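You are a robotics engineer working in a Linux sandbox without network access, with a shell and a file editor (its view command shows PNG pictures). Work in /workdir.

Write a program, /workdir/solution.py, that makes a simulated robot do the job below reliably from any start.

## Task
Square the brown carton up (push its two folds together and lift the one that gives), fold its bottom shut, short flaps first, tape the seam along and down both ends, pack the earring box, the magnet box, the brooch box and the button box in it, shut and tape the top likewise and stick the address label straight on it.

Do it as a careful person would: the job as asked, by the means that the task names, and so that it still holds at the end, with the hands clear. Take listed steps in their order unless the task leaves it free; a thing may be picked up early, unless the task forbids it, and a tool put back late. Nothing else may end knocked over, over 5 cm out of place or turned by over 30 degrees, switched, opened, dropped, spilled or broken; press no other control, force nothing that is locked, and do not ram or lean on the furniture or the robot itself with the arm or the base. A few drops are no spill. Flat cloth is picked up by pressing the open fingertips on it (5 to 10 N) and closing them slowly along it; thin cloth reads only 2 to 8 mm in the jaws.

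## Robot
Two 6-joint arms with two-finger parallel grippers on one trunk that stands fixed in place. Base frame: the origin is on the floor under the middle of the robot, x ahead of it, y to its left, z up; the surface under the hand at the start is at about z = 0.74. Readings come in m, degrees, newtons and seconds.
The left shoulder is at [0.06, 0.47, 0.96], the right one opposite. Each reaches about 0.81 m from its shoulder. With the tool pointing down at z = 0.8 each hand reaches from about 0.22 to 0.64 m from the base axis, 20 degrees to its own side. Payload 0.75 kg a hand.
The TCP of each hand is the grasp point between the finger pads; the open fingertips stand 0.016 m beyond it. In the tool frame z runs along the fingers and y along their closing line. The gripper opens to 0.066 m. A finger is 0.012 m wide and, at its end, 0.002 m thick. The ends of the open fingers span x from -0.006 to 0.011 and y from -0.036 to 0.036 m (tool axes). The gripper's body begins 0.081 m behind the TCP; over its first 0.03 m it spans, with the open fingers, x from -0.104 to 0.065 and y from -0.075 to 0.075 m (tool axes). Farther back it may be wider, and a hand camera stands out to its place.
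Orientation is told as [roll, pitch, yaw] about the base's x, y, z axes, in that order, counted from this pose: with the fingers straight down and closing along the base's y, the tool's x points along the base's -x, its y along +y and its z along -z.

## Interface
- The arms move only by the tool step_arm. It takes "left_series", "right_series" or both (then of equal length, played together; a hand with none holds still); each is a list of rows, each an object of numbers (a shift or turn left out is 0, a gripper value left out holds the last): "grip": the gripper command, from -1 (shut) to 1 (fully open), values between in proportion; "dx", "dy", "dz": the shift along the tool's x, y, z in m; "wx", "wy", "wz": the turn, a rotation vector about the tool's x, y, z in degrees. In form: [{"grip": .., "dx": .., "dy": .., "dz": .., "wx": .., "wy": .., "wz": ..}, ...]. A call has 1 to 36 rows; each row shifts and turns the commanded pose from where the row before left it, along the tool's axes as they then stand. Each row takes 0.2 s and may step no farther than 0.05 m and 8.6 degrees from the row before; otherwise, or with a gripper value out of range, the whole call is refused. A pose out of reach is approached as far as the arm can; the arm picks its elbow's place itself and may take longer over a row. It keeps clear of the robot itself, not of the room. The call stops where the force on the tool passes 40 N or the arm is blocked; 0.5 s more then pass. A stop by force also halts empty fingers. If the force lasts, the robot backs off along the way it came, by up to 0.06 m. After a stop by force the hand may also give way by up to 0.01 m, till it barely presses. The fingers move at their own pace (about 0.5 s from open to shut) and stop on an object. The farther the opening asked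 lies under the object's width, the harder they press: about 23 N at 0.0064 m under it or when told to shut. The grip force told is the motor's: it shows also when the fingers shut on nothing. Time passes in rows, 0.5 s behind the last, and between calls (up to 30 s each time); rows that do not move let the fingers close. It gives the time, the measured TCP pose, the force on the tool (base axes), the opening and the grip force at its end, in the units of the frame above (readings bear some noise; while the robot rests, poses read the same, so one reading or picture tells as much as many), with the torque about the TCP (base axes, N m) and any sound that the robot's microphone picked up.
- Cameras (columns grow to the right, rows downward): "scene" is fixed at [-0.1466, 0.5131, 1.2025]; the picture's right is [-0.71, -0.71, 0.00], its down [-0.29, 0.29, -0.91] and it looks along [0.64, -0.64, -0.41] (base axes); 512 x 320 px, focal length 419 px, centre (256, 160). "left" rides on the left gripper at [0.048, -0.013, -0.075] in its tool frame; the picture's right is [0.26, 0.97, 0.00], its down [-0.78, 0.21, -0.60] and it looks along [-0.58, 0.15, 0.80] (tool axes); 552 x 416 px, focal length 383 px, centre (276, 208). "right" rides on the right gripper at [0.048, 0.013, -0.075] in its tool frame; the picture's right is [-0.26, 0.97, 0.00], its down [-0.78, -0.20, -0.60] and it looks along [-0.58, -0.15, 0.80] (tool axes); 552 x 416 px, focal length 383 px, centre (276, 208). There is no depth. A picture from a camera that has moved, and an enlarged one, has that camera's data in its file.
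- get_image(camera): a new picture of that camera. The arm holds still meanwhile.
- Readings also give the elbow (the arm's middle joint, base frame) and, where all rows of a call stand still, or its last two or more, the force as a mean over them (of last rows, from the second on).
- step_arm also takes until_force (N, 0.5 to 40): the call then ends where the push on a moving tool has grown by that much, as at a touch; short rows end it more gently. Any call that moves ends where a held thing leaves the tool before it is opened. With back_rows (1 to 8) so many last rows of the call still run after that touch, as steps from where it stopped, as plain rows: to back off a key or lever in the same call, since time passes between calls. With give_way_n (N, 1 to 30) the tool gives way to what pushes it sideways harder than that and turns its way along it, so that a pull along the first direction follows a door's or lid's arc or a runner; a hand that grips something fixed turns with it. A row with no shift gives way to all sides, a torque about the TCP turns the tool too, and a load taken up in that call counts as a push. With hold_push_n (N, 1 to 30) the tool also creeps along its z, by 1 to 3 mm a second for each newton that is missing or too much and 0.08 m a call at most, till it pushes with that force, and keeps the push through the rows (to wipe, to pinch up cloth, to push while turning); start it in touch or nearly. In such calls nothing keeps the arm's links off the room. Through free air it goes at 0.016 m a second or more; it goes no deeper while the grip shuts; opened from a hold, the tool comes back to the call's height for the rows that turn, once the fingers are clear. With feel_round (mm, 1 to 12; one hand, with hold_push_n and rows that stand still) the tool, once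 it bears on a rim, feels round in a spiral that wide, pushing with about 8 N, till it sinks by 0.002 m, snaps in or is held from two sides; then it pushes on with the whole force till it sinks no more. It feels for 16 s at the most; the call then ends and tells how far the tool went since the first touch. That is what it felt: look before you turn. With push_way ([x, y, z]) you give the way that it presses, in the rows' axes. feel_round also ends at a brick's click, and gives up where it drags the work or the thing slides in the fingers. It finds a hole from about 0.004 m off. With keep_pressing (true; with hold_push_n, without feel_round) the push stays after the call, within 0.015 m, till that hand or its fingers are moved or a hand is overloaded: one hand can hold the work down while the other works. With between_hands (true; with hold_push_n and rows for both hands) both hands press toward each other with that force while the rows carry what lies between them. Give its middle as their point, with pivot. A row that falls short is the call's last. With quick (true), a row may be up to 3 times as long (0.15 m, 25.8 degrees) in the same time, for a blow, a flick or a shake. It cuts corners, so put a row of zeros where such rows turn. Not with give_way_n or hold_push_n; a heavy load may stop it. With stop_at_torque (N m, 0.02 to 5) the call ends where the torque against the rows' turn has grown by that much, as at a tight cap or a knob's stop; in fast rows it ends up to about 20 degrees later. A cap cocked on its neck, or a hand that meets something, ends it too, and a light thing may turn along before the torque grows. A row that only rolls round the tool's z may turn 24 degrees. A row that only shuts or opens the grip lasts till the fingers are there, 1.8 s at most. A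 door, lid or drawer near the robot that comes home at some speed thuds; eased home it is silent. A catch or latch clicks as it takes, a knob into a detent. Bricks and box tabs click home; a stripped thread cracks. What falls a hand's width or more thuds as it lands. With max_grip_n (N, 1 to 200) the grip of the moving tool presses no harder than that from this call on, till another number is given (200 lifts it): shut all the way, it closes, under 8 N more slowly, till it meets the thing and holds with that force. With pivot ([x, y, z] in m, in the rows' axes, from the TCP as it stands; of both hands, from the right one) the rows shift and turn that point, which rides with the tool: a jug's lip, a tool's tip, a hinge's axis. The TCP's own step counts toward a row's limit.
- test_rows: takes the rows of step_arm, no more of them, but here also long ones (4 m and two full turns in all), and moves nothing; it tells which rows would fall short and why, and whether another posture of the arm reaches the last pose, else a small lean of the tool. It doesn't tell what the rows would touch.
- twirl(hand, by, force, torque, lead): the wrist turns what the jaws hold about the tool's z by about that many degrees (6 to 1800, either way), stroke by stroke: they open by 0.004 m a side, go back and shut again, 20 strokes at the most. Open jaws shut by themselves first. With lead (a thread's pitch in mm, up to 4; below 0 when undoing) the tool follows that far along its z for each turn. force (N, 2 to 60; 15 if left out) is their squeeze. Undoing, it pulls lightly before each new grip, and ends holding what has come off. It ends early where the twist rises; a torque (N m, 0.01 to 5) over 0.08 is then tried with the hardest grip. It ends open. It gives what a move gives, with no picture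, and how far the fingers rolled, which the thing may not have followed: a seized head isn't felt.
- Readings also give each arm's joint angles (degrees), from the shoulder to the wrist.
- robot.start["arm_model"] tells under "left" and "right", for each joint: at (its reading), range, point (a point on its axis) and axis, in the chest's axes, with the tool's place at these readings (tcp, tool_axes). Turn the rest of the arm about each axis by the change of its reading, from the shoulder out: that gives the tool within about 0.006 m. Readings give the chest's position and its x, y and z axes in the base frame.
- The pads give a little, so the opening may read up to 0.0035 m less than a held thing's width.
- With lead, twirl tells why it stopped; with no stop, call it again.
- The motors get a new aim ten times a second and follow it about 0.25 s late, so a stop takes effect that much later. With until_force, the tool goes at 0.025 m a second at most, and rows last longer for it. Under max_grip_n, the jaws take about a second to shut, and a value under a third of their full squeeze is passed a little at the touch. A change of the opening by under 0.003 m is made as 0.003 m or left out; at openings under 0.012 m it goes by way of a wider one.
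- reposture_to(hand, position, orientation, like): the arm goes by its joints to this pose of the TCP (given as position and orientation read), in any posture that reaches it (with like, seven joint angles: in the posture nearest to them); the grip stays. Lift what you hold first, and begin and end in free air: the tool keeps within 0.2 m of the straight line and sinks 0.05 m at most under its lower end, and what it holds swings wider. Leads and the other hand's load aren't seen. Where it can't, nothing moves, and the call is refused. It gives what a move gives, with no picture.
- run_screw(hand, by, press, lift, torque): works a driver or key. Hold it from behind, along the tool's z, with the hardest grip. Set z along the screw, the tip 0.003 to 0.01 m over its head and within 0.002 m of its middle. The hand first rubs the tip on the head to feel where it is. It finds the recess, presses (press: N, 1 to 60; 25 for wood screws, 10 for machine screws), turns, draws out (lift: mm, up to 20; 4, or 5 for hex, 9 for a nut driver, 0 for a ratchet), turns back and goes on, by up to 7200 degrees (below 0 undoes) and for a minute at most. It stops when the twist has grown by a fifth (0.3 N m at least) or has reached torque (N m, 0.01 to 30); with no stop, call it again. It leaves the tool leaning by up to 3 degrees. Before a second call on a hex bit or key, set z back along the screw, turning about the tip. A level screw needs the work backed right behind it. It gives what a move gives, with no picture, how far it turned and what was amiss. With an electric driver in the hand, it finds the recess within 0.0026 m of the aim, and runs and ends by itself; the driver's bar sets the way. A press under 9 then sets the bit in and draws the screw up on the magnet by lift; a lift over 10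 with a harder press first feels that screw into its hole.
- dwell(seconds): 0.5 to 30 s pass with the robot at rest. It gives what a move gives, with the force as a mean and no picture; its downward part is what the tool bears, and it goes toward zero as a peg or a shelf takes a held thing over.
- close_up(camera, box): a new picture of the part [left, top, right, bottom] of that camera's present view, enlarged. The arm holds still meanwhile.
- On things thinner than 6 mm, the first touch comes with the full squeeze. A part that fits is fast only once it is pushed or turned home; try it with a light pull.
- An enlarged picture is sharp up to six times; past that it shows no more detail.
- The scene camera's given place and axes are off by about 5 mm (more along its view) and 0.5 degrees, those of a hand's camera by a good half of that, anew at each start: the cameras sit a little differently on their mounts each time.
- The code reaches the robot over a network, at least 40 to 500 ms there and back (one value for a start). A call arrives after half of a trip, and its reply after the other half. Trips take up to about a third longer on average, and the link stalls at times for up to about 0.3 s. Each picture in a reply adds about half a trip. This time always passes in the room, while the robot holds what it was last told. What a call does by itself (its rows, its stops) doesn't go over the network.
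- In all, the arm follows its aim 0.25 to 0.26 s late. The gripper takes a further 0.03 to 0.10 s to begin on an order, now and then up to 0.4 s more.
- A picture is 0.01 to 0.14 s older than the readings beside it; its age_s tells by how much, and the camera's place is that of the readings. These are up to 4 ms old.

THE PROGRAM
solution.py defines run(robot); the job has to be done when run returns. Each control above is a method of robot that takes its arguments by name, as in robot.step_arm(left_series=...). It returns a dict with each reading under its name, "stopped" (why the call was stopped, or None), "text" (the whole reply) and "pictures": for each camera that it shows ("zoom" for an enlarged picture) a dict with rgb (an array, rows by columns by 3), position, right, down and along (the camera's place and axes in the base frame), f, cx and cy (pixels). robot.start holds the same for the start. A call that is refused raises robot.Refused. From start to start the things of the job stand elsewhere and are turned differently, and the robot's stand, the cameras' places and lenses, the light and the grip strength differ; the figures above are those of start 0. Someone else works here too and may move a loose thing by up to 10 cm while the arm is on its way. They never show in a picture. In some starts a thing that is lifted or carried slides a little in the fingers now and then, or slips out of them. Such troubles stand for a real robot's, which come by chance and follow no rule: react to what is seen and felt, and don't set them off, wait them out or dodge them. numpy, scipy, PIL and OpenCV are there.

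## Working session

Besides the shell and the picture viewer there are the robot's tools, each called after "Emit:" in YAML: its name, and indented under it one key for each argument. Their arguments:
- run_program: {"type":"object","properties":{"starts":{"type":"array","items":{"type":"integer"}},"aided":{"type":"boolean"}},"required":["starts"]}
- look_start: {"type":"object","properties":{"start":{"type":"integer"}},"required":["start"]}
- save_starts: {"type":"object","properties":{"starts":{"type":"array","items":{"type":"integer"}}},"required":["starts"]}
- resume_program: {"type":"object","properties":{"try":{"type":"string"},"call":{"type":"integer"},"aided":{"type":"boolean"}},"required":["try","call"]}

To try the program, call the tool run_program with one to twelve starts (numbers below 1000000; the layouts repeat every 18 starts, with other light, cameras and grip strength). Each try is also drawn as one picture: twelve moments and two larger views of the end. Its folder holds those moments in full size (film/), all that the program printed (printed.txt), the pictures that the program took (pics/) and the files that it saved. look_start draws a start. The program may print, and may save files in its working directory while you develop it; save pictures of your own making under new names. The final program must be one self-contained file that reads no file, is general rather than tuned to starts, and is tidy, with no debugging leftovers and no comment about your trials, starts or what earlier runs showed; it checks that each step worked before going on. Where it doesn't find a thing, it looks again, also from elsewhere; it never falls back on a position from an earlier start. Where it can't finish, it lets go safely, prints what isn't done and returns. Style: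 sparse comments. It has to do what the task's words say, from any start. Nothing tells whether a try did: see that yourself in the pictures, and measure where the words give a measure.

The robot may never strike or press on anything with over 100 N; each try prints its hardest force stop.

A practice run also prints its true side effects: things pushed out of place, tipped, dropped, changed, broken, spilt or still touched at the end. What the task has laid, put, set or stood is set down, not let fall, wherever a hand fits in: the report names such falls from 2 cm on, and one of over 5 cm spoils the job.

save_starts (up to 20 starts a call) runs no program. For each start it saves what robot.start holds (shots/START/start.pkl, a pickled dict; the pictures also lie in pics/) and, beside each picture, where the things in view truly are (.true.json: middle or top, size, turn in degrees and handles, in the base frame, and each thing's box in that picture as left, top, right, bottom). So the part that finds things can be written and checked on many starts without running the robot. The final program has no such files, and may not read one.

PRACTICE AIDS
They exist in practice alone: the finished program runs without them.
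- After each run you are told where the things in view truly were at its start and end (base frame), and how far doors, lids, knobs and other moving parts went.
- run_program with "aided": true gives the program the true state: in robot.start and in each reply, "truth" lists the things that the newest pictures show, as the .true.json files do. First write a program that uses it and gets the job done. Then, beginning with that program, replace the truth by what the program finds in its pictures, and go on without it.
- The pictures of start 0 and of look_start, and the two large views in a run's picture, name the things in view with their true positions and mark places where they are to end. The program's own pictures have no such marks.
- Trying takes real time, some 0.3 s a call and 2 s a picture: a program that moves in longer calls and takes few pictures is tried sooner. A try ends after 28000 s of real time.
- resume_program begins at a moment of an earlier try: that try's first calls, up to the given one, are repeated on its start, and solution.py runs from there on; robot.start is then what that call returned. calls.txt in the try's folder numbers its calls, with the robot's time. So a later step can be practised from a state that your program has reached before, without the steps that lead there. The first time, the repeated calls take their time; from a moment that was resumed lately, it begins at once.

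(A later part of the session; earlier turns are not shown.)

```bash
cd /workdir; cat src/30_see.py src/12_robot.py
```

```text
# ---------------------------------------------------------------- looking

class Seer(Mover):
    """Keeps track of where the things are."""
    LYING, HELD, UNMOVED = (0.02, 0.02, 0.0025, 0.8, 0.8, 12), (0.008, 0.002, 0.008, 1.2, 8, 1.2), (0.002, 0.002, 0.0015, 0.5, 0.5, 1)

    def explore(self):
        views, landmarks = survey(self)
        self.things['leaflet'] = find_leaflet(landmarks)
        self.swing(**{hand: self.home(hand) for hand in HANDS}, rest=1)
        views.append(self.look('scene'))
        self.tables = {name: table_colour([v for v in views if v.name == name]) for name in (*HANDS, 'scene')}
        self.take_stock([classify(v, self.tables[v.name]) for v in views])

    def take_stock(self, views):
        spots = np.stack(np.meshgrid(np.arange(0.2, 0.38, 0.002), np.arange(-0.25, 0.24, 0.01), TABLE, indexing='ij'), -1)[:, :, 0]
        above = [v for v in views if v.pose.p[0] > 0.27 and v.name != 'scene']
        bare = sum(v.shows(spots) * v.sample(v.tints['table'], v.project(spots)) for v in above) / (sum(v.shows(spots) for v in above) + 0.5)
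        self.edge = spots[3 + np.argmax((bare[6:] - bare[:-6]).mean(1)), 0, 0]
        foot = self.things['leaflet'].pose
        self.depth = float(np.clip((foot @ vec(0, -0.13 - foot.p[1], 0))[0] - 0.19, 0.385, 0.44))
        models = {'feeder': Thing(flat(0, 0, 0), FEEDER), 'gun': Thing(flat(0, 0, 0, TABLE + 0.029), GUN),
                  'carton': Carton(Pose(0 * Z)).resting(0, 0, -90, 90), **{name: box(name, flat(0, 0, 0)) for name in BOXES}}
        for name, model in models.items():
            yaws = np.arange(-54, 55, 6) if name == 'carton' else np.arange(0, 360, 10)
            fit = self.best_fit(name, likely_places(model, views, (0.47, -0.12), (0.24, 0.55), yaws, 4), views, self.LYING)
            self.things[name] = fit.thing
            if not fit.sure:
                self.observe(name)
        self.gun_home = self.things['gun'].pose

    def holder(self, name):
        return next((arm for arm in self.arms.values() if arm.load and arm.load[0] == name), None)

    def known(self, name):
        arm = self.holder(name)
        return arm.load[1].at(arm.now @ arm.load[1].pose) if arm else self.things[name]

    def around(self, name):
        names = [*self.things, *(arm.load[0] for arm in self.arms.values() if arm.load)]
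        return Solid([b for other in names if other not in (name, 'table', 'beyond') for b in self.known(other).blocks()])

    def best_fit(self, name, guesses, views, spread):
        others, arm = self.around(name), self.holder(name)
        if arm:
            guesses = [guess.changed(vec(slid, 0, slid, 0, swing, 0), arm.now)
                       for guess, slid, swing in product(guesses, (0, -0.013, 0.013), (0, -9, 9))]
        fit = max((Fit(guess, views, others, np.r_[spread, guess.play], arm and arm.now) for guess in guesses), key=lambda fit: fit.score)
        for k in np.flatnonzero(fit.thing.play > 10):
            if fit.missed(k):
                bent = [fit.thing.changed(np.eye(len(fit.spread))[6 + k] * by) for by in (-60, -40, -20, 20, 40, 60)]
                fit = max([fit] + [Fit(guess, views, others, fit.spread) for guess in bent], key=lambda fit: fit.score)
        return fit

    def glance(self, thing, margin, cameras=(*HANDS, 'scene')):
        """Pictures from those cameras that face the thing as they stand."""
        views = []
        for name in cameras:
            camera = self.scene if name == 'scene' else self.arms[name].camera
            if name != 'scene':
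                camera.pose = self.arms[name].now @ self.arms[name].lens
            points = thing.outline()[camera.shows(thing.outline())]
            if len(points) > 1:
                pixels, pad = camera.project(points), camera.f * margin / camera.depth(points).mean()
                half = ((np.ptp(pixels, axis=0) / 2 + pad) / camera.size).max() * camera.size
                half = np.clip(half, camera.size / 12, camera.size / 2)
                middle = np.clip((pixels.min(0) + pixels.max(0)) / 2, half, camera.size - half)
                view = self.look(name, np.r_[middle - half, middle + half] if half[0] < 0.4 * camera.size[0] else None)
                views.append(classify(view, self.tables[name]))
        return views

    def look_at(self, thing, seen, size=None, facing=None):
        """Brings the camera of a free hand to see the thing from a new side; gives that hand."""
        point, size = thing.middle.p, size or np.ptp(thing.outline(), axis=0).max()
        used = [unit(v.pose.p - point) for v in seen]
        screens = Solid([b for t in self.things.values() for b in t.blocks() if t.middle.apart(thing.middle)[0] > 0.02 or size < 0.1])

        def way(hand, azimuth, rise, far, roll):
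            back, other = spin(2, azimuth) @ spin(1, -rise) @ X, self.arms[HANDS[1 - HANDS.index(hand)]]
            line = point + np.outer(np.linspace(0.05, far, 8), back)
            if facing is not None and back @ facing < 0.4:
                return None
            if between((line, 0), [part[:35] for part in other.body(other.q)]).min() > 0.02 and screens.depth(line[-1], (point + 0.02 * Z - line[-1])[None])[0] > 0.9:
                R = spin(2, azimuth) @ spin(1, -90 - rise) @ spin(2, roll) @ spin(0, -8)
                return {hand: [Pose(line[-1], R) @ self.arms[hand].lens.inv]}

        options = [(0.5 * max([0] + [u @ spin(2, azimuth) @ spin(1, -rise) @ X for u in used]) ** 4 + abs(rise - 55) / 250 + 0.1 * bool(more),
                    hand, azimuth, rise, 0.2 + 0.5 * size + more, roll)
                   for hand in HANDS if not self.arms[hand].load
                   for azimuth, rise, more, roll in product(range(0, 360, 30), (35, 55, 75) if point[2] < 0.95 else (-5, 15, 35),
                                                             (0, -0.04, 0.06), range(0, 360, 60))]
        chosen = self.choose(way, options, 0.066, beside=None, enough=0.7)
        if chosen:
            (hand, *_), tracks = chosen
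            self.travel(hand, tracks[hand][0], 0.066)
            return [hand]
        return []

    def unmoved(self, name):
        """Looks without moving, and tells whether the thing is still where it is thought to be."""
        thing = self.things[name]
        fit = Fit(thing, self.glance(thing, 0.03), self.around(name), np.r_[self.UNMOVED, np.minimum(thing.play, 3)], reach=0.01)
        if fit.agreement > 0.5 and np.abs(fit.thing.corner_points() - thing.corner_points()).max() < 0.012:
            self.things[name] = fit.thing
            return True
        return False

    def observe(self, name, others=(), angles=(), views=None):
        """Finds the thing anew, moving free hands to see it if need be; others are further guesses."""
        arm, thing = self.holder(name), self.known(name)
        spread, views = self.HELD if arm else self.LYING, views + self.glance(thing, 0.04, ['scene']) if views else self.glance(thing, 0.04)
        for attempt in range(7):
            fit = self.best_fit(name, [thing, *others], views, spread)
            if views and not arm and (fit.agreement < 0.65 or not fit.sure):
                guesses = [place for shape in [thing, *others, *thing.tumbles() * (attempt > 1)] for place in
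                           likely_places(shape, views, thing.middle.p, 0.12 + 0.05 * attempt, np.arange(-90, 90, 10) * (1 + (attempt > 2)), 2)]
                fit = self.best_fit(name, [fit.thing, *guesses], views, spread)
            if fit.blur < 0.0026 + 0.0004 * attempt and all(fit.doubt[6 + k] < 5 or attempt > 2 for k in angles):
                if arm:
                    self.hold(arm.name, name, fit.thing)
                else:
                    self.things[name] = fit.thing
                return
            aim = fit.thing if fit.agreement > 0.5 else thing
            views += self.glance(aim, 0.15, self.look_at(aim, views, size=0.3 if attempt > 2 else None) + ['scene'] * (not arm))
        raise Trouble(f'the {name} is not to be seen')

    def hold(self, hand, name, thing):
        arm = self.arms[hand]
        self.things.pop(name, None)
        arm.load = name, thing.at(arm.now.inv @ thing.pose)
        arm.held = np.vstack([b.spheres() for b in arm.load[1].blocks()])


def find_leaflet(landmarks):
    """The leaflet leans back at the table's far side, and its print yields many landmarks."""
    x, y, z = landmarks[(landmarks[:, 2] > TABLE + 0.085) & (landmarks[:, 0] > 0.55) & (landmarks[:, 1] < 0.2)].T
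    feet = x - (z - TABLE) * np.tan(np.radians(30))
    foot, slope = max(product(np.arange(0.5, 0.75, 0.002), np.arange(-0.3, 0.3, 0.01)),
                      key=lambda line: np.exp(-((feet - line[0] + line[1] * y) / 0.004) ** 2).sum())
    on = np.abs(feet - foot + slope * y) < 0.006
    if on.sum() < 12:
        raise Trouble('the leaflet is not to be seen')
    middle = np.percentile(y[on], 97) - 0.195
    return leaflet(flat(foot - slope * middle, middle, np.degrees(np.arctan(slope))))


# ---------------------------------------------------------------- the robot

class Arm:
    """Kinematics and shape of one arm, its calibration and the state of its command."""
    UPPER, FORE, HAND, CRANK = 0.3059, 0.3, 0.2, 11.31
    LOW = vec(-170, -100, 6, -170, -101, -171)
    HIGH = vec(170, 67, 174, 170, 122, 171)
    FRICTION, BINDING = vec(0.14, 0.38, 0.38, 0.14, 0.18, 0.19), vec(0, 1.05, 0, 0, 0, 0)
    SAG = vec(0, 2.05, 0.8, 7.0, 2.5, 0)
    GIVE = vec(0.3, 0.23, 0.23, 0.6, 0.4, 3.0)
    SWEEP = np.radians([0.6, 0.6, 0.45, 0.25, 0.3, 0.15])
    FINGER = np.array([[0.003, 0.002, 0.010, 0.007], [0.002, 0.005, -0.005, 0.011],
                       [-0.001, 0.009, -0.025, 0.016], [-0.005, 0.013, -0.05, 0.022]])
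    PALM = np.array([[x, y, -0.081, 0.014] for x in (-0.019, 0.009) for y in np.linspace(-0.064, 0.064, 6)]
                    + [[-0.082, 0, -0.115, 0.031], [-0.045, 0, -0.135, 0.022]])

    def __init__(self, name, model):
        self.name = name
        self.side = 1 if name == 'left' else -1
        self.shoulder = vec(*model['point'][1]) + vec(0, 0, 0.96)
        self.signs = vec(-self.side, 1, 1, -self.side, 1, -self.side)
        self.offset = np.zeros(6)
        self.mount = Pose(np.zeros(3))
        self.bias = np.zeros(6)
        self.drift = np.zeros(6)
        self.command = self.goal = self.q = self.read = self.read_q = self.force = self.camera = self.lens = None
        self.gap = 0.066
        self.load, self.held = None, np.zeros((0, 4))
        self.weight, self.centre_of_mass = 0.0, np.zeros(3)

    def chain(self, q):
        """Tool pose, joint axes and a point on each axis, for one posture or many."""
        q = np.transpose(q)
        R = spin(2, q[0])
        elbow = self.shoulder + self.UPPER * (R @ spin(1, q[1] + self.CRANK))[..., 2]
        fore = R @ spin(1, q[1] + q[2] - 90)
        wrist = elbow + self.FORE * fore[..., 0]
        rolled = fore @ spin(0, q[3])
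        bent = rolled @ spin(1, q[4])
        tool = bent @ spin(0, q[5]) @ spin(1, 90)
        base = self.shoulder + 0 * elbow
        directions = np.array([R[..., 2], R[..., 1], R[..., 1], fore[..., 0], rolled[..., 1], bent[..., 0]])
        return Pose(wrist + self.HAND * tool[..., 2], tool), directions, np.array([base, base, elbow, wrist, wrist, wrist])

    def forward(self, q):
        return self.chain(q)[0]

    def inverse(self, pose, near):
        w = pose.p - self.HAND * pose.R[:, 2] - self.shoulder
        a, b = self.UPPER, self.FORE
        d = np.clip(norm(w), 0.05, a + b - 1e-6)
        lift = np.degrees(np.arctan2(w[2], np.hypot(w[0], w[1])) + np.arccos((a * a + d * d - b * b) / (2 * a * d)))
        slope = lift - 180 + np.degrees(np.arccos((a * a + b * b - d * d) / (2 * a * b)))
        q = vec(heading(w), 90 - lift - self.CRANK, lift + self.CRANK - slope, 0, 0, 0)
        M = spin(1, slope) @ spin(2, -q[0]) @ pose.R @ spin(1, -90)
        wrist = np.degrees([np.arctan2(M[1, 0], -M[2, 0]), np.arccos(np.clip(M[0, 0], -1, 1)), np.arctan2(M[0, 1], M[0, 2])])
        options = [near[3:] + wrap(v - near[3:]) for v in (wrist, vec(wrist[0] + 180, -wrist[1], wrist[2] + 180))]
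        q[3:] = min(options, key=lambda v: norm(v - near[3:]))
        return q

    def postures(self, pose):
        q = self.inverse(pose, vec(0, 0, 0, 0, 90, 0))
        return [np.r_[q[:3], wrap(w)] for w in (q[3:], vec(q[3] + 180, -q[4], q[5] + 180))]

    def track(self, poses, q, step=0.025, twist=8.0):
        """Joint angles along straight lines through the poses, beginning at q."""
        qs = [q]
        for a, b in zip(poses, poses[1:]):
            shift, angle = a.apart(b)
            n = int(max(shift / step, angle / twist)) + 1
            for k in range(1, n + 1):
                qs.append(self.inverse(a.toward(b, k / n), qs[-1]))
        return np.array(qs)

    def margin(self, q):
        """Degrees left before a joint limit or the stretched elbow."""
        q = np.atleast_2d(q)
        r = q - self.offset
        return float(min((r - self.LOW).min(), (self.HIGH - r).min(), q[:, 2].min() - self.CRANK - 12))

    def bend(self, q):
        """Degrees from the straight wrist, near which rows can't be followed."""
        return np.abs(q[..., 4] - self.offset[4])

    def hand(self, gap=None):
        """Rows of centre and radius in the tool's frame: 17 for wrist and palm, then the fingers and what they hold."""
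        finger = self.FINGER + [0, (self.gap if gap is None else gap) / 2, 0, 0]
        return np.vstack([[[0, 0, -0.16, 0.034], [0, 0, -0.122, 0.034], [0.049, -0.013 * self.side, -0.088, 0.021]],
                          self.PALM, finger, finger * [1, -1, 1, 1], self.held])

    def body(self, q, gap=None):
        """Centres and radii of spheres that cover the arm: 10 for the links, then the hand."""
        (tool, _, joints), hand = self.chain(q), self.hand(gap)
        centres = np.concatenate([np.linspace(joints[1], joints[2], 7, axis=-2)[..., 3:, :],
                                  np.linspace(joints[2], joints[3], 7, axis=-2)[..., 1:, :],
                                  tool.p[..., None, :] + hand[:, :3] @ np.swapaxes(tool.R, -1, -2)], -2)
        return centres, np.r_[[0.042] * 4, [0.036] * 6, hand[:, 3]]

    def uprightness(self, qs):
        """How far the top of the held thing points up, from -1 to 1."""
        return self.forward(qs).R[:, 2] @ self.load[1].pose.R[:, 2] if self.load else np.ones(len(qs))

    def hulls(self, q):
        """Convex pieces of the arm, for masking pictures."""
        tool = self.forward(q)
        for s in (1, -1):
            yield tool @ np.array([[x, s * (self.gap / 2 + y), 0.0175 - d] for d in np.linspace(0, 0.09, 19)
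                                   for x in (-0.0045 - 0.42 * d, 0.0105 + 0.17 * d) for y in (-0.0012, 0.004 + 0.42 * d)])
        ball = Rotation.create_group('O').apply(unit([1, 2, 3])) * 1.3
        centres, radii = self.body(q)
        for group in (np.s_[:4], np.s_[3:10], np.s_[9:12], np.s_[13:25], np.s_[25:27], np.s_[11:13]):
            yield (centres[group, None] + radii[group, None, None] * ball).reshape(-1, 3)

    def bearing(self, pose, force, at=None):
        """The aim with which the soft joints, standing at pose, push with that force."""
        q = self.inverse(pose, self.q)
        tool, directions, points = self.chain(q)
        torque = (directions * np.cross((pose.p if at is None else at) - points, force)).sum(1)
        return pose @ tool.inv @ self.forward(q + self.GIVE * torque)

    def motor_aim(self, q, drift):
        """The pose to command so that the sagging, sticking joints arrive at q."""
        tool, directions, points = self.chain(q)
        lever = lambda j, p: np.cross(p - points[j], -Z) @ directions[j]
        hand = tool.p - 0.11 * tool.R[:, 2]
        load = vec(0, 0.4 * lever(1, points[2]) + 0.6 * lever(1, points[3]), 0.4 * lever(2, points[3]), 0, 0, 0)
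        load += [0.7 * lever(j, hand) for j in range(6)]
        carried = self.weight * vec(*[lever(j, tool @ self.centre_of_mass) for j in range(6)])
        friction = self.FRICTION + self.BINDING * np.abs(load + 0.11 * carried)
        return self.forward(q - self.offset - self.SAG * load - self.GIVE * carried + friction * drift + self.bias)

    def take(self, reading):
        self.read = Pose(reading[self.name + '_position'], rpy(*reading[self.name + '_orientation']))
        near = np.delete(reading[self.name + '_joint angles'], 2) * self.signs
        self.read_q = self.inverse(self.read, near)
        self.gap = reading[self.name + '_finger_gap']
        self.force = vec(*reading[self.name + '_force'])

    @property
    def now(self):
        return self.forward(self.read_q + self.offset)

    def rebase(self):
        self.q = self.read_q + self.offset
        self.goal = self.forward(self.q)

    def true_camera(self, pose, read_q):
        return self.forward(read_q + self.offset) @ self.forward(read_q).inv @ pose @ self.mount


class Rig:
    """Both arms and the cameras, in calibrated coordinates."""

    def __init__(self, robot):
        self.robot = robot
        self.arms = {h: Arm(h, robot.start['arm_model'][h]) for h in HANDS}
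        self.left, self.right = self.arms['left'], self.arms['right']
        self.scene = Camera(robot.start['pictures']['scene'])
        self.take(robot.start)
        for arm in self.arms.values():
            arm.rebase()
            arm.command = arm.read
            arm.camera = Camera(robot.start['pictures'][arm.name])
            arm.lens = arm.read.inv @ arm.camera.pose

    def take(self, reading):
        self.reading = reading
        for arm in self.arms.values():
            arm.take(reading)

    def call(self, name, **arguments):
        reply = getattr(self.robot, name)(**arguments)
        if 'left_position' in reply:
            self.take(reply)
        return reply

    def look(self, name, box=None):
        if box is None:
            view = Camera(self.call('get_image', camera=name)['pictures'][name])
        else:
            view = Camera(self.call('close_up', camera=name, box=[int(b) for b in box])['pictures']['zoom'])
        view.name, view.told = name, view.pose
        if name == 'scene':
            view.pose = self.scene.pose
        else:
            arm = self.arms[name]
            view.read_q = arm.read_q
            view.pose = arm.true_camera(view.told, view.read_q)
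        for arm in self.arms.values():
            for k, hull in enumerate(arm.hulls(arm.read_q + arm.offset)):
                if k < 2 or arm.name != name:
                    view.hide(hull)
        return view

    def reposture(self, hand, q):
        """Goes by the joints, which also pins the commanded pose down."""
        arm = self.arms[hand]
        arm.drift = np.sign(q - arm.q)
        aim = arm.motor_aim(q, arm.drift)
        angles = Rotation.from_matrix(aim.R @ DOWN).as_euler('xyz', degrees=True)
        self.call('reposture_to', hand=hand, position=aim.p.tolist(), orientation=angles.tolist(),
                  like=np.insert((q - arm.offset) * arm.signs, 2, 0).tolist())
        arm.command, arm.q, arm.goal = aim, q.copy(), arm.forward(q)

    def move(self, left=None, right=None, step=0.03, twist=7.0, **options):
        """Straight lines through the given poses."""
        ways = {h: w if isinstance(w, list) else [w] for h, w in zip(HANDS, (left, right)) if w is not None}
        tracks = {h: [] for h in ways}
        at = {h: self.arms[h].goal for h in ways}
        q = {h: self.arms[h].q for h in ways}
        for leg in zip(*ways.values()):
            spans = np.array([at[h].apart(to) for h, to in zip(ways, leg)]).max(0)
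            n = max(1, int(np.ceil(max(spans[0] / step, spans[1] / twist) - 1e-6)))
            for h, to in zip(ways, leg):
                for k in range(1, n + 1):
                    q[h] = self.arms[h].inverse(at[h].toward(to, k / n), q[h])
                    tracks[h].append(q[h])
                at[h] = to
        self.play(tracks, **options)

    def swing(self, left=None, right=None, pace=6.5, **options):
        """Straight lines in joint space to the given joint angles."""
        ends = {h: q for h, q in zip(HANDS, (left, right)) if q is not None}
        n = max(1, int(np.ceil(max(np.abs(q - self.arms[h].q).max() for h, q in ends.items()) / pace)))
        self.play({h: list(np.linspace(self.arms[h].q, q, n + 1)[1:]) for h, q in ends.items()}, **options)

    def play(self, tracks, grip=None, rest=0, **options):
        grips = grip if isinstance(grip, dict) else {h: grip for h in tracks}
        steps = {}
        for h, track in tracks.items():
            arm = self.arms[h]
            q, drift, steps[h] = arm.q, arm.drift, []
            for to in track + track[-1:] * rest:
                if arm.margin(to) < min(-2.0, arm.margin(q) - 0.01):
                    raise Trouble(f'a place is out of reach of the {h} arm')
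                drift = np.clip(drift + (to - q) / 0.12, -1, 1)
                steps[h].append((to, drift, arm.motor_aim(to, drift)))
                q = to
        rows = {h: [] for h in tracks}
        last = {h: self.arms[h].command for h in tracks}
        for group in zip(*steps.values()):
            spans = np.array([last[h].apart(s[2]) for h, s in zip(tracks, group)]).max(0)
            n = max(1, int(np.ceil(max(spans[0] / 0.048, spans[1] / 8.4))))
            for h, (q, drift, aim) in zip(tracks, group):
                rows[h] += [(q, drift, last[h].toward(aim, k / n)) for k in range(1, n + 1)]
                last[h] = aim
        for first in range(0, len(next(iter(rows.values()))), 36):
            series = {}
            for h in tracks:
                arm, series[h + '_series'] = self.arms[h], []
                for q, drift, aim in rows[h][first:first + 36]:
                    d = arm.command.inv @ aim
                    row = dict(zip(('dx', 'dy', 'dz', 'wx', 'wy', 'wz'), np.r_[d.p, rotvec(d.R)].tolist()))
                    if grips.get(h) is not None:
                        row['grip'] = float(grips[h])
                    series[h + '_series'].append(row)
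                    arm.command, arm.q, arm.drift = aim, q, drift
                arm.goal = arm.forward(arm.q)
            reply = self.call('step_arm', **series, **options)
            short = 'out of reach' in reply['text']
            if short or reply['stopped']:
                for h in tracks:
                    arm = self.arms[h]
                    arm.command = arm.read
                    arm.rebase()
                    if short:
                        self.reposture(h, arm.q)
                raise Trouble('a move stopped short: ' + (reply['stopped'] or 'out of reach'))

    def grip(self, hand, gap, rest=1, **options):
        value = np.clip(gap / 0.033 - 1, -1, 1)
        self.play({hand: [self.arms[hand].q]}, grip=value, rest=rest, **options)
        return self.arms[hand].gap

    def settle(self, *hands, within=0.0015, tries=3):
        """Takes up what the joints still lack of the goal; for free air."""
        for _ in range(tries):
            late = [h for h in hands if self.arms[h].now.apart(self.arms[h].goal)[0] > within
                    or self.arms[h].now.apart(self.arms[h].goal)[1] > within * 500]
            if not late:
                break
            for h in late:
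                arm = self.arms[h]
                error = np.clip(arm.q - arm.read_q - arm.offset, -2, 2)
                back = (error * arm.drift < 0) & (np.abs(error) > 0.15)
                arm.bias = np.clip(arm.bias + np.where(error * arm.drift > 0, 0.9, 0.6 * back) * error, -3, 3)
                arm.drift = np.where(back | (error * arm.drift > 0), np.sign(error), arm.drift)
            self.play({h: [self.arms[h].q] for h in late})
```

```bash
cd /workdir; cat dev/t.py dev/go dev/dry dev/all; cat dev/h.py | head -150
```

```text
"""truth helpers"""
from h import *
WALLS = ['brown carton', 'right wall', 'back wall', 'left wall']; SIDES = ['front', 'right', 'back', 'left']
def true_carton(T, guess, n=None):
    T = {k: t for k, t in T.items() if n is None or t['n'] >= n}
    c = guess.at(guess.pose); pts = []
    for k in range(4):
        if WALLS[k] in T:
            pts.append((3 * k, T[WALLS[k]]['centre']))
            if k: c.angles[0] = 180 - T[WALLS[k]]['now'] if k == 2 else T[WALLS[k]]['now']
        for e, end in enumerate(('bottom', 'top')):
            t = T.get(f'{SIDES[k]} {end} flap')
            if t: pts.append((3 * k + 1 + e, t['centre'])); c.angles[1 + k + 4 * e] = t['now']
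    if len(pts) < 3: return None
    L = c.at(Pose(0 * Z)).blocks(); A = np.array([L[i].pose.p for i, _ in pts]); B = np.array([p for _, p in pts])
    def res(x): return np.r_[((Pose(x[:3], turn(x[3:]) @ guess.pose.R) @ A) - B).ravel(), x[3:] * 1e-6]
    r = least_squares(res, np.r_[guess.pose.p, 0, 0, 0], x_scale=[0.01] * 3 + [3] * 3); x = r.x
    c.pose = Pose(x[:3], turn(x[3:]) @ guess.pose.R); c.miss = np.abs(r.fun).max()
    return c
def true_thing(g, name, n=None):
    T = g.truth
    if name == 'carton': return true_carton(T, g.things.get('carton') or Carton(Pose((0.4, -0.1, 0.8), spin(2, -90) @ spin(0, 90))), n)
    t = T.get({'gun': 'red tape gun', 'feeder': 'address label', 'leaflet': 'carton leaflet'}.get(name, name))
    if not t or (n is not None and t['n'] < n): return None
    P = tpose(t)
    if name in BOXES: return box(name, P @ Pose(-Z * BOXES[name][2] / 2, spin(2, 90 * (name[:2] == 'br'))))
    if name == 'gun': return Thing(P, GUN)
    if name == 'feeder': return Thing(flat(*(P @ vec(0, 0.026, 0))[:2], t['yaw']), FEEDER)
    if name == 'leaflet': return leaflet(flat(*(P @ vec(0, -0.099, 0))[:2], t['yaw'] + 90))
def world(g, flat_carton=True):
    g.things = fixtures(g)
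    for name in [*BOXES, 'gun', 'feeder', 'leaflet'] + ['carton'] * flat_carton:
        t = true_thing(g, name)
        if t: g.things[name] = t
        elif name == 'leaflet': g.things[name] = leaflet(flat(0.618 + 0.05 * (g.truth['address label']['centre'][0] > 0.61), -0.2, 0))
        else: print('no truth for', name)
    foot = g.things['leaflet'].pose
    if not hasattr(g, 'gun_home'): g.gun_home = g.things['gun'].pose
    g.edge = 0.255 + 0.05 * (g.truth['address label']['centre'][0] > 0.61)
    g.depth = float(np.clip((foot @ vec(0, -0.13 - foot.p[1], 0))[0] - 0.19, 0.385, 0.44))
def describe(c):
    if isinstance(c, Carton): return f'{ints(c.middle.p * 1000)} yaw {c.yaw:.0f} roll {heading(c.pose.R[2, [2, 1]]):.0f} {ints(c.angles)}'
    return f'{ints(c.pose.p * 1000)} yaw {c.yaw:.0f}'
def find_gauge(g):
    A = []
    for name in ['carton', *BOXES]:
        T = true_thing(g, name)
        if T is None or name not in g.things: continue
        for loc in ([(0, 0, 0.013)] if name in BOXES else [(-0.1, -0.075, 0.1), (0.25, -0.075, 0.1), (-0.1, -0.075, -0.1), (0.25, -0.075, -0.1)]):
            A.append((T.pose @ vec(*loc), g.things[name].pose @ vec(*loc)))
    if len(A) < 5: return
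    A = np.array(A); R = Rotation.align_vectors(A[:, 1] - A[:, 1].mean(0), A[:, 0] - A[:, 0].mean(0))[0].as_matrix()
    g.gauge = Pose(A[:, 1].mean(0) - R @ A[:, 0].mean(0), R)
def ints(v): return str(np.round(v).astype(int).tolist()).replace(', ', ',')
def versus(g, name, n):
    if not hasattr(g, 'gauge') or not g.truth: return ''
    try: T = true_thing(g, name, n)
    except Exception as e: return repr(e)
    if T is None: return 'no truth'
    mine = g.known(name); T = T.at(g.gauge @ T.pose)
    if g.holder(name):
        t = g.truth['red tape gun' if name == 'gun' else name]
        return 'err ' + ints((mine.pose @ (Z * (BOXES[name][2] / 2 if name in BOXES else 0)) - g.gauge @ vec(*t['centre'])) * 1000)
    s = 'err ' + ints((mine.middle.p - T.middle.p) * 1000) + f' {wrap(mine.yaw - T.yaw, 90):.1f}'
    if name == 'carton': s += ' ' + ints(mine.angles - T.angles) * bool(np.abs(mine.angles - T.angles).max() > 5)
    elif name in BOXES and g.truth[name]['tilt'] > 2: s += f" TILT {g.truth[name]['tilt']}"
    return s
_fit = Fit.__init__; _best = Seer.best_fit; LAST = {}
def fit_(f, *a, **k): _fit(f, *a, **k); LAST['fit'] = f
Fit.__init__ = fit_
def best_(g, *a, **k): LAST['fit'] = f = _best(g, *a, **k); return f
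Seer.best_fit = best_
def logged(f):
    def w(g, name, *a, **k):
        if DRY: return True
        n = g.n + 1; old = g.known(name); t0 = time.process_time()
        try: r = f(g, name, *a, **k)
        finally:
            F = LAST['fit']; new = g.known(name); d = np.abs(new.corner_points() - old.corner_points()).max() * 1000
            print(f"   {f.__name__[:3]} #{n}-{g.n} {name} {describe(new)} d{d:.0f} a{F.agreement:.2f}/{len(F.hits)} s{F.doubt[:3].max() * 1000:.1f}", versus(g, name, n), f'{time.process_time() - t0:.0f}s')
        if r is False: print('   MOVED?')
        return r
    return w
Seer.observe = logged(Seer.observe); Seer.unmoved = logged(Seer.unmoved)
def tag_of(): return os.path.basename(os.getcwd()).split('start')[-1] if INRUN else 'dry'
if DRY:
    _grip = Rig.grip
    def grip(g, hand, gap, **k):
        _grip(g, hand, gap, **k); a = g.arms[hand]
        if gap == 0:
            for name, t in g.things.items():
                if name in BOXES and norm(t.pose.p - a.now.p) < 0.04: gap = BOXES[name][1]
                if name == 'gun' and norm(t.pose.p - a.now.p) < 0.08: gap = 0.0218
        a.gap = gap; return gap
    Rig.grip = grip
    def press(g, hand, pose, force, at): g.move(**{hand: pose}); return 0.0
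    Job.press = press
    Seer.glance = lambda *a, **k: []
    Job.is_taped = lambda g: True

def steps(g, first, last=None):
    S = [('see', lambda: (g.explore(), find_gauge(g)))] + g.steps(); names = [n for n, _ in S]
    for name, f in S[names.index(first):names.index(last or names[-1]) + 1]:
        print('==', name, g.n); f(); mark(g, f'{name}_{tag_of()}')
def spy(g, *names):
    for name in names:
        def wrap_(f, name=name):
            def w(s, *a, **k):
                r = f(s, *a, **k)
                if not DRY:
                    n = s.n + 1; zoom_at(s, s.carton.lid.p, 0.15); c = true_thing(s, 'carton', n); t = s.truth.get('red tape gun'); e = ''
                    if s.holder('gun') and t['n'] >= n: e = 'gun true-model ' + ints(s.carton.lid.R.T @ (s.gauge @ vec(*t['centre']) - s.known('gun').pose.p) * 1000) + ' roller ' + ints(s.carton.lid.inv @ (s.known('gun').pose @ ROLLER) * 1000)
                    print(f'   {name} -> {r} #{s.n}', c and describe(c.at(s.gauge @ c.pose)), 'F', ints(s.left.force), ints(s.right.force), 'gap', s.right.gap, e)
                return r
            return w
        setattr(Job, name, wrap_(getattr(Job, name)))
def gun_state(g, tag=''):
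    if DRY: return
    n = g.n + 1; g.look('right'); t = g.truth['red tape gun']; T = g.right.now; M = T @ GUN_GRIP.inv
    c, h = M.inv @ vec(*t['centre']), M.inv @ vec(*t['handles'][0]); d = c - h
    print(f"   gun {tag} #{g.n} {'OLD' if t['n'] < n else ''} centre in model {np.round(c * 1000)} droop {np.degrees(np.arctan2(-d[2], d[0])):.1f} inplane {np.degrees(np.arctan2(d[1], d[0])) - 10.2:.1f} gap {g.right.gap} t {g.reading['clock']}")
def landmarks(g, run):
    V = list(views(run).values())[:23]
    for v in V: v.pose = g.scene.pose if v.name == 'scene' else g.arms[v.name].true_camera(v.told, v.read_q)
    F = [features(v) for v in V]; P, S = link_features(V, F, 0.005); D = []; W = []
    for i, p, u, w in S:
        f = F[int(i)]; k = np.abs(f[0] - (u, w)).sum(1).argmin()
        if norm(V[int(i)].project(P[int(p)]) - (u, w)) < 1.5: D.append(f[1][k]); W.append(P[int(p)])
    return np.array(W), np.array(D)
def locate(v, L):
    px, d = features(v); W, D = L
    cost = 2 - 2 * d @ D.T; cost[np.linalg.norm(px[:, None] - v.project(W)[None], axis=2) > 60] = 9
    k = cost.argmin(1); ok = cost.min(1) < 0.25; A, B = W[k[ok]], px[ok]; p0 = v.pose
    K = np.array([[v.f, 0, v.centre[0]], [0, v.f, v.centre[1]], [0, 0, 1]])
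    if ok.sum() < 8: return None
    good, r, t, inl = cv2.solvePnPRansac(A, B, K, None, reprojectionError=1.5, iterationsCount=3000)
    if not good: return None
    inl = inl[:, 0]; r, t = cv2.solvePnPRefineLM(A[inl], B[inl], K, None, r, t)
    return Pose(t[:, 0], cv2.Rodrigues(r)[0]).inv, len(inl)
#!/bin/bash
# go CK 'python statements'  -> writes solution.py
cat > /workdir/solution.py <<EOF
import sys; sys.path.insert(0, '/workdir/dev')
from t import *
def run(robot):
    g = begin(robot, '$1'.replace('@', tag_of()))
    try:
$(echo "$2" | sed 's/^/        /')
    except Trouble as e:
        print('TROUBLE', e); mark(g, 'trouble_' + tag_of())
EOF
#!/bin/bash
cd /workdir/tmp; DRY=${1:-1} python3 -B -c "
import runpy; runpy.run_path('/workdir/solution.py')['run'](None); print('dry ok')" 2>&1 | tail -${2:-25} | cut -c1-220
#!/usr/bin/env python3
# all [-v] layouts... : dry run of the whole job
import sys, os; os.environ['DRY']='1'; os.environ['OMP_NUM_THREADS']='1'; os.environ['OPENBLAS_NUM_THREADS']='1'; sys.path.insert(0,'/workdir/dev')
from t import *
import io, contextlib, traceback
from multiprocessing import Pool
a=sys.argv[1:]; last_='label'
if a and a[0].isalpha() or a and a[0][0].isalpha(): last_=a.pop(0)
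def one(n):
    out=io.StringIO(); t0=time.time()
    with contextlib.redirect_stdout(out):
        g=begin(None,f'see_{n}')
        try: steps(g,'clear',last_); end='ok'
        except Trouble as e: end=str(e)
        except Exception: end=traceback.format_exc()[-600:]
    s=out.getvalue(); open(f'/workdir/tmp/dry_{n}.txt','w').write(s)
    L=s.split('\n'); step=[l for l in L if l.startswith('==')][-1]
    return f'{n}: {step} {end} ({time.time()-t0:.0f}s)'+''.join('\n     '+l[:210] for l in [l for l in L if 'WHY' in l][-int(os.environ.get('W',2)):] if end!='ok')
with Pool(2) as p:
    for r in p.imap(one,[int(x) for x in a] or range(18)): builtins.print(r,flush=True)
import re, sys, os, pickle, json, time, builtins, subprocess
sys.dont_write_bytecode = True
import glob, types
m = types.ModuleType('m'); sys.modules['m'] = m
_src = ''.join(open(f).read() for f in sorted(glob.glob('/workdir/src/*.py')))
import linecache; linecache.cache['m.py'] = (len(_src), None, _src.splitlines(True), 'm.py')
exec(compile(_src, 'm.py', 'exec'), m.__dict__)
from m import *
np.set_printoptions(precision=4, suppress=True, linewidth=200)
INRUN = '/runs/' in os.getcwd()
_log = open('log.txt', 'w') if INRUN else None
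def print(*a, **k): builtins.print(*a, **k, file=_log, flush=True)
m.print = print
_call = Rig.call
def call(s, name, **k):
    r = _call(s, name, **k); s.n = getattr(s, 'n', 0) + 1; note(s, r)
    if INRUN and name == 'step_arm' and not r.get('stopped'):
        with open('lag.txt', 'a') as f:
            for h, a in s.arms.items():
                if h + '_series' in k: f.write(' '.join(map(str, np.round(np.r_[s.n, a.side, a.inverse(a.command, a.read_q), a.read_q, a.force, r[h + '_torque'], a.drift, a.weight], 3))) + '\n')
    if r.get('stopped'): print('   STOP', s.n, r['stopped'][:150])
    extra = [l for l in r['text'].split('\n') if not l.startswith(('clock', 'left_', 'right_', 'left joints', 'right joints', 'chest', 'stops so far', 'taken', 'stopped')) and 'times; it has' not in l]
    if extra: print('   TEXT', s.n, extra)
    return r
Rig.call = call
_look = Rig.look
def look(s, name, box=None):
    v = _look(s, name, box); v.truth = {k: t for k, t in s.truth.items() if t['n'] == s.n}; v.n = s.n
    if INRUN:
        os.makedirs('v', exist_ok=True); pickle.dump(v, open(f'v/{s.n:03d}_{name}.pkl', 'wb'))
    return v
Rig.look = look
def note(s, r):
    if not hasattr(s, 'truth'): s.truth = {}
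    for t in r.get('truth') or []: s.truth[t['name'].replace('brown carton ', '')] = dict(t, n=getattr(s, 'n', 0))
def show(s, *hs):
    for h in hs or HANDS:
        a = s.arms[h]; T = a.now
        print(f"#{s.n} {h[0]} {np.round(T.p, 3)} err {np.round((T.p - a.goal.p) * 1000, 1)} {np.round(rotvec(T.R @ a.goal.R.T), 1)} F {np.round(a.force)} gap {a.gap} q {np.round(a.read_q).astype(int)}")
def state(s, tag=''):
    T = s.truth; c = T.get('brown carton')
    out = f"   {tag}#{s.n} carton {c['centre']} yaw {c['yaw']} tilt {c['tilt']}{'' if c['n'] == s.n else ' OLD'} " if c else f'   {tag}'
    for n, t in sorted(T.items(), key=lambda kv: kv[0].split()[1:] + kv[0].split()[:1]):
        if 'now' in t and t['n'] == s.n: out += ''.join(w[0] for w in n.split()[:2]) + f"={t['now']:.0f} "
    print(out)
def zoom_at(s, p, half):
    c = s.scene; u, v = c.project(p); r = c.f * half / ((p - c.pose.p) @ c.pose.R[:, 2])
    return s.look('scene', [max(0, u - 1.6 * r), max(0, v - r), min(512, u + 1.6 * r), min(320, v + r)])
class Stub: pass
Top = getattr(m, 'Job', None) or getattr(m, 'Seer', None) or Mover
def mark(s, name, **extra):
    rb = s.robot; s.robot = Stub(); s.robot.start = getattr(s, 'start0', None)
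    s.extra = dict(getattr(s, 'extra', {}), **extra)
    pickle.dump(s, open(f'/workdir/ck/{name}.pkl', 'wb')); pickle.dump(s, open(f'ck_{name}.pkl', 'wb')); s.robot = rb
    print('MARK', name, 'call', s.n, os.path.basename(os.getcwd()))
def begin(robot, name=None):
    if name:
        s = pickle.load(open(name if '/' in name else f'/workdir/ck/{name}.pkl', 'rb')); s.robot = robot; s.__class__ = Top
        if robot is None: s.robot = Stub()
        s.robot.start = s.start0
        for a in s.arms.values(): a.__dict__ = dict(Arm(a.name, s.start0['arm_model'][a.name]).__dict__, **a.__dict__)
        for a in s.arms.values():
            a.camera = Camera(s.start0['pictures'][a.name]); a.lens = Pose(s.start0[a.name + '_position'], rpy(*s.start0[a.name + '_orientation'])).inv @ a.camera.pose
        for t in getattr(s, 'things', {}).values():
            if isinstance(t, Carton) and not hasattr(t, 'taped'): t.taped = frozenset()
        s.things = {**getattr(s, 'things', {}), **fixtures(s)}
        for t in s.things.values(): t.outlines = {}
        if 'gun' in s.things: s.things['gun'].parts = GUN
        for a in s.arms.values():
            if a.load and a.load[0] == 'gun': a.load[1].parts = GUN; a.load[1].outlines = {}
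    else:
        s = Top(robot); s.n = 0; s.start0 = robot.start; s.extra = {}; note(s, robot.start)
    return s
def fresh():
    st = pickle.load(open('/workdir/shots/0/start.pkl', 'rb')); rb = Stub(); rb.start = st
    s = Top(rb); s.start0 = st; s.n = 0; s.extra = {}; s.truth = {}
    return s
def last(k=1): return subprocess.getoutput(f'/workdir/dev/L {k}')
def views(run=None):
    run = run or last()
    if '/' not in run: run = '/workdir/runs/' + run
    V = {int(os.path.basename(f).split('_')[0]): pickle.load(open(f, 'rb')) for f in sorted(glob.glob(run + '/v/*.pkl'))}
    for v in V.values():
        if not hasattr(v, 'free'): v.free = np.where(v.clear, 9, 0).astype(np.float32)
    return dict(sorted(V.items()))
def sheet(ims, cols=3, scale=1.0, out='/workdir/tmp/m.png', labels=None):
    from PIL import Image, ImageDraw
    L = []
    for i, a in enumerate(ims):
        lab = labels[i] if labels else ''
        if hasattr(a, 'rgb'): lab = lab or f'{getattr(a, "n", "")} {getattr(a, "name", "")}'; a = a.rgb
        im = Image.fromarray(a).convert('RGB'); im = im.resize((int(im.width * scale), int(im.height * scale)), Image.LANCZOS)
        ImageDraw.Draw(im).text((3, 3), lab, fill=(255, 255, 0)); L.append(im)
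    w = max(i.width for i in L); rows = [L[i:i + cols] for i in range(0, len(L), cols)]; hs = [max(i.height for i in r) for r in rows]
    W = Image.new('RGB', (w * min(cols, len(L)), sum(hs)))
    for j, r in enumerate(rows):
        for i, im in enumerate(r): W.paste(im, (i * w, sum(hs[:j])))
    W.save(out)
def up(v, k):
    w = Stub(); w.rgb = cv2.resize(cv2.convertScaleAbs(v.rgb, alpha=1.25), None, fx=k, fy=k, interpolation=cv2.INTER_CUBIC); w.v = v; w.k = k; w.n = getattr(v, 'n', ''); w.name = getattr(v, 'name', '')
    return w
def line(w, P, col=(255, 0, 0), closed=False):
    P = np.asarray(P)
    if (((P - w.v.pose.p) @ w.v.pose.R[:, 2]) < 0.005).any(): return
    uv = (w.v.project(P) + 0.5) * w.k - 0.5
    cv2.polylines(w.rgb, [np.round(np.clip(uv, -9000, 9000) * 16).astype(np.int32)], closed, col, 1, cv2.LINE_AA, 4)
def cuboid(w, T, lo, hi, col=(255, 0, 0)):
    for z in (lo[2], hi[2]): line(w, T @ np.array([[lo[0], lo[1], z], [hi[0], lo[1], z], [hi[0], hi[1], z], [lo[0], hi[1], z]]), col, True)
    for x in (lo[0], hi[0]):
        for y in (lo[1], hi[1]): line(w, T @ np.array([[x, y, lo[2]], [x, y, hi[2]]]), col)
def tpose(t): return Pose(t['centre'], turn(Z * t['yaw']))
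def cam_mount(g, hand):
    a0 = Pose(g.start0[hand + '_position'], rpy(*g.start0[hand + '_orientation']))
    return a0.inv @ Camera(g.start0['pictures'][hand]).pose @ g.arms[hand].mount
def shot(g, hand, p, half):
    a = g.arms[hand]; v = Camera(g.start0['pictures'][hand]); v.pose = a.now @ cam_mount(g, hand)
    c = v.project(p); r = v.f * half / norm(p - v.pose.p)
    return g.look(hand, [max(0, c[0] - 1.33 * r), max(0, c[1] - r), min(552, c[0] + 1.33 * r), min(416, c[1] + r)])
def gaze(g, hand, R, at, dist):
    """tool pose with axes R whose camera sees `at` between the fingertips"""
    M = cam_mount(g, hand); d = unit(vec(-0.012, 0, 0.016) - M.p)
    return Pose(at - R @ (M.p + d * dist), R)
def rect(v, T, z, x0, x1, y0, y1, res=0.0005, grid=0.02):
    xs = np.arange(x0, x1, res); ys = np.arange(y1, y0, -res)
    P = np.stack([*np.meshgrid(xs, ys), np.full((len(ys), len(xs)), z)], -1)
    uv = v.project(T @ P).astype(np.float32)
    im = cv2.remap(cv2.convertScaleAbs(v.rgb, alpha=1.25), uv[..., 0], uv[..., 1], cv2.INTER_LINEAR)
    if grid:
        for x in np.arange(np.ceil(x0 / grid), x1 / grid) * grid:
            c = int(round((x - x0) / res)); im[::3, min(c, im.shape[1] - 1)] = (0, 255, 255); cv2.putText(im, f'{x*1000:.0f}', (c + 1, 9), 0, 0.3, (255, 255, 0))
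        for y in np.arange(np.ceil(y0 / grid), y1 / grid) * grid:
            c = int(round((y1 - y) / res)); im[min(c, im.shape[0] - 1), ::3] = (0, 255, 255); cv2.putText(im, f'{y*1000:.0f}', (0, c - 1), 0, 0.3, (255, 255, 0))
    return im
DRY = bool(os.environ.get('DRY'))
if DRY:
    _play = Rig.play
    def play(s, tracks, **k):
        for h, t in tracks.items():
            a = s.arms[h]; Q = np.array([a.q] + t); mg = [a.margin(q) for q in Q]; i = int(np.argmin(mg))
            jump = np.abs(np.diff(Q, axis=0)).max()
            flag = mg[i] < 3 or jump > 14 or np.abs(Q[:, 4]).min() < 8
            if flag or os.environ['DRY'] == '2': builtins.print(f"#{s.n + 1} {h[0]} n={len(t)} end {np.round(Q[-1]).astype(int)} margin {mg[i]:.0f} at {np.round(Q[i]).astype(int)} jump {jump:.0f} q5min {np.abs(Q[:, 4]).min():.0f} {'<<<' if flag else ''}")
        return _play(s, tracks, **k)
    Rig.play = play
    def call(s, name, **k):
        s.n += 1
        for a in s.arms.values(): a.read_q = a.q - a.offset; a.read = a.forward(a.read_q)
        return dict(s.reading, stopped=None, text='', pictures={n: s.start0['pictures'][k.get('camera', 'scene')] for n in ('left', 'right', 'scene', 'zoom')})
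    Rig.call = call
    _rep = Rig.reposture
```

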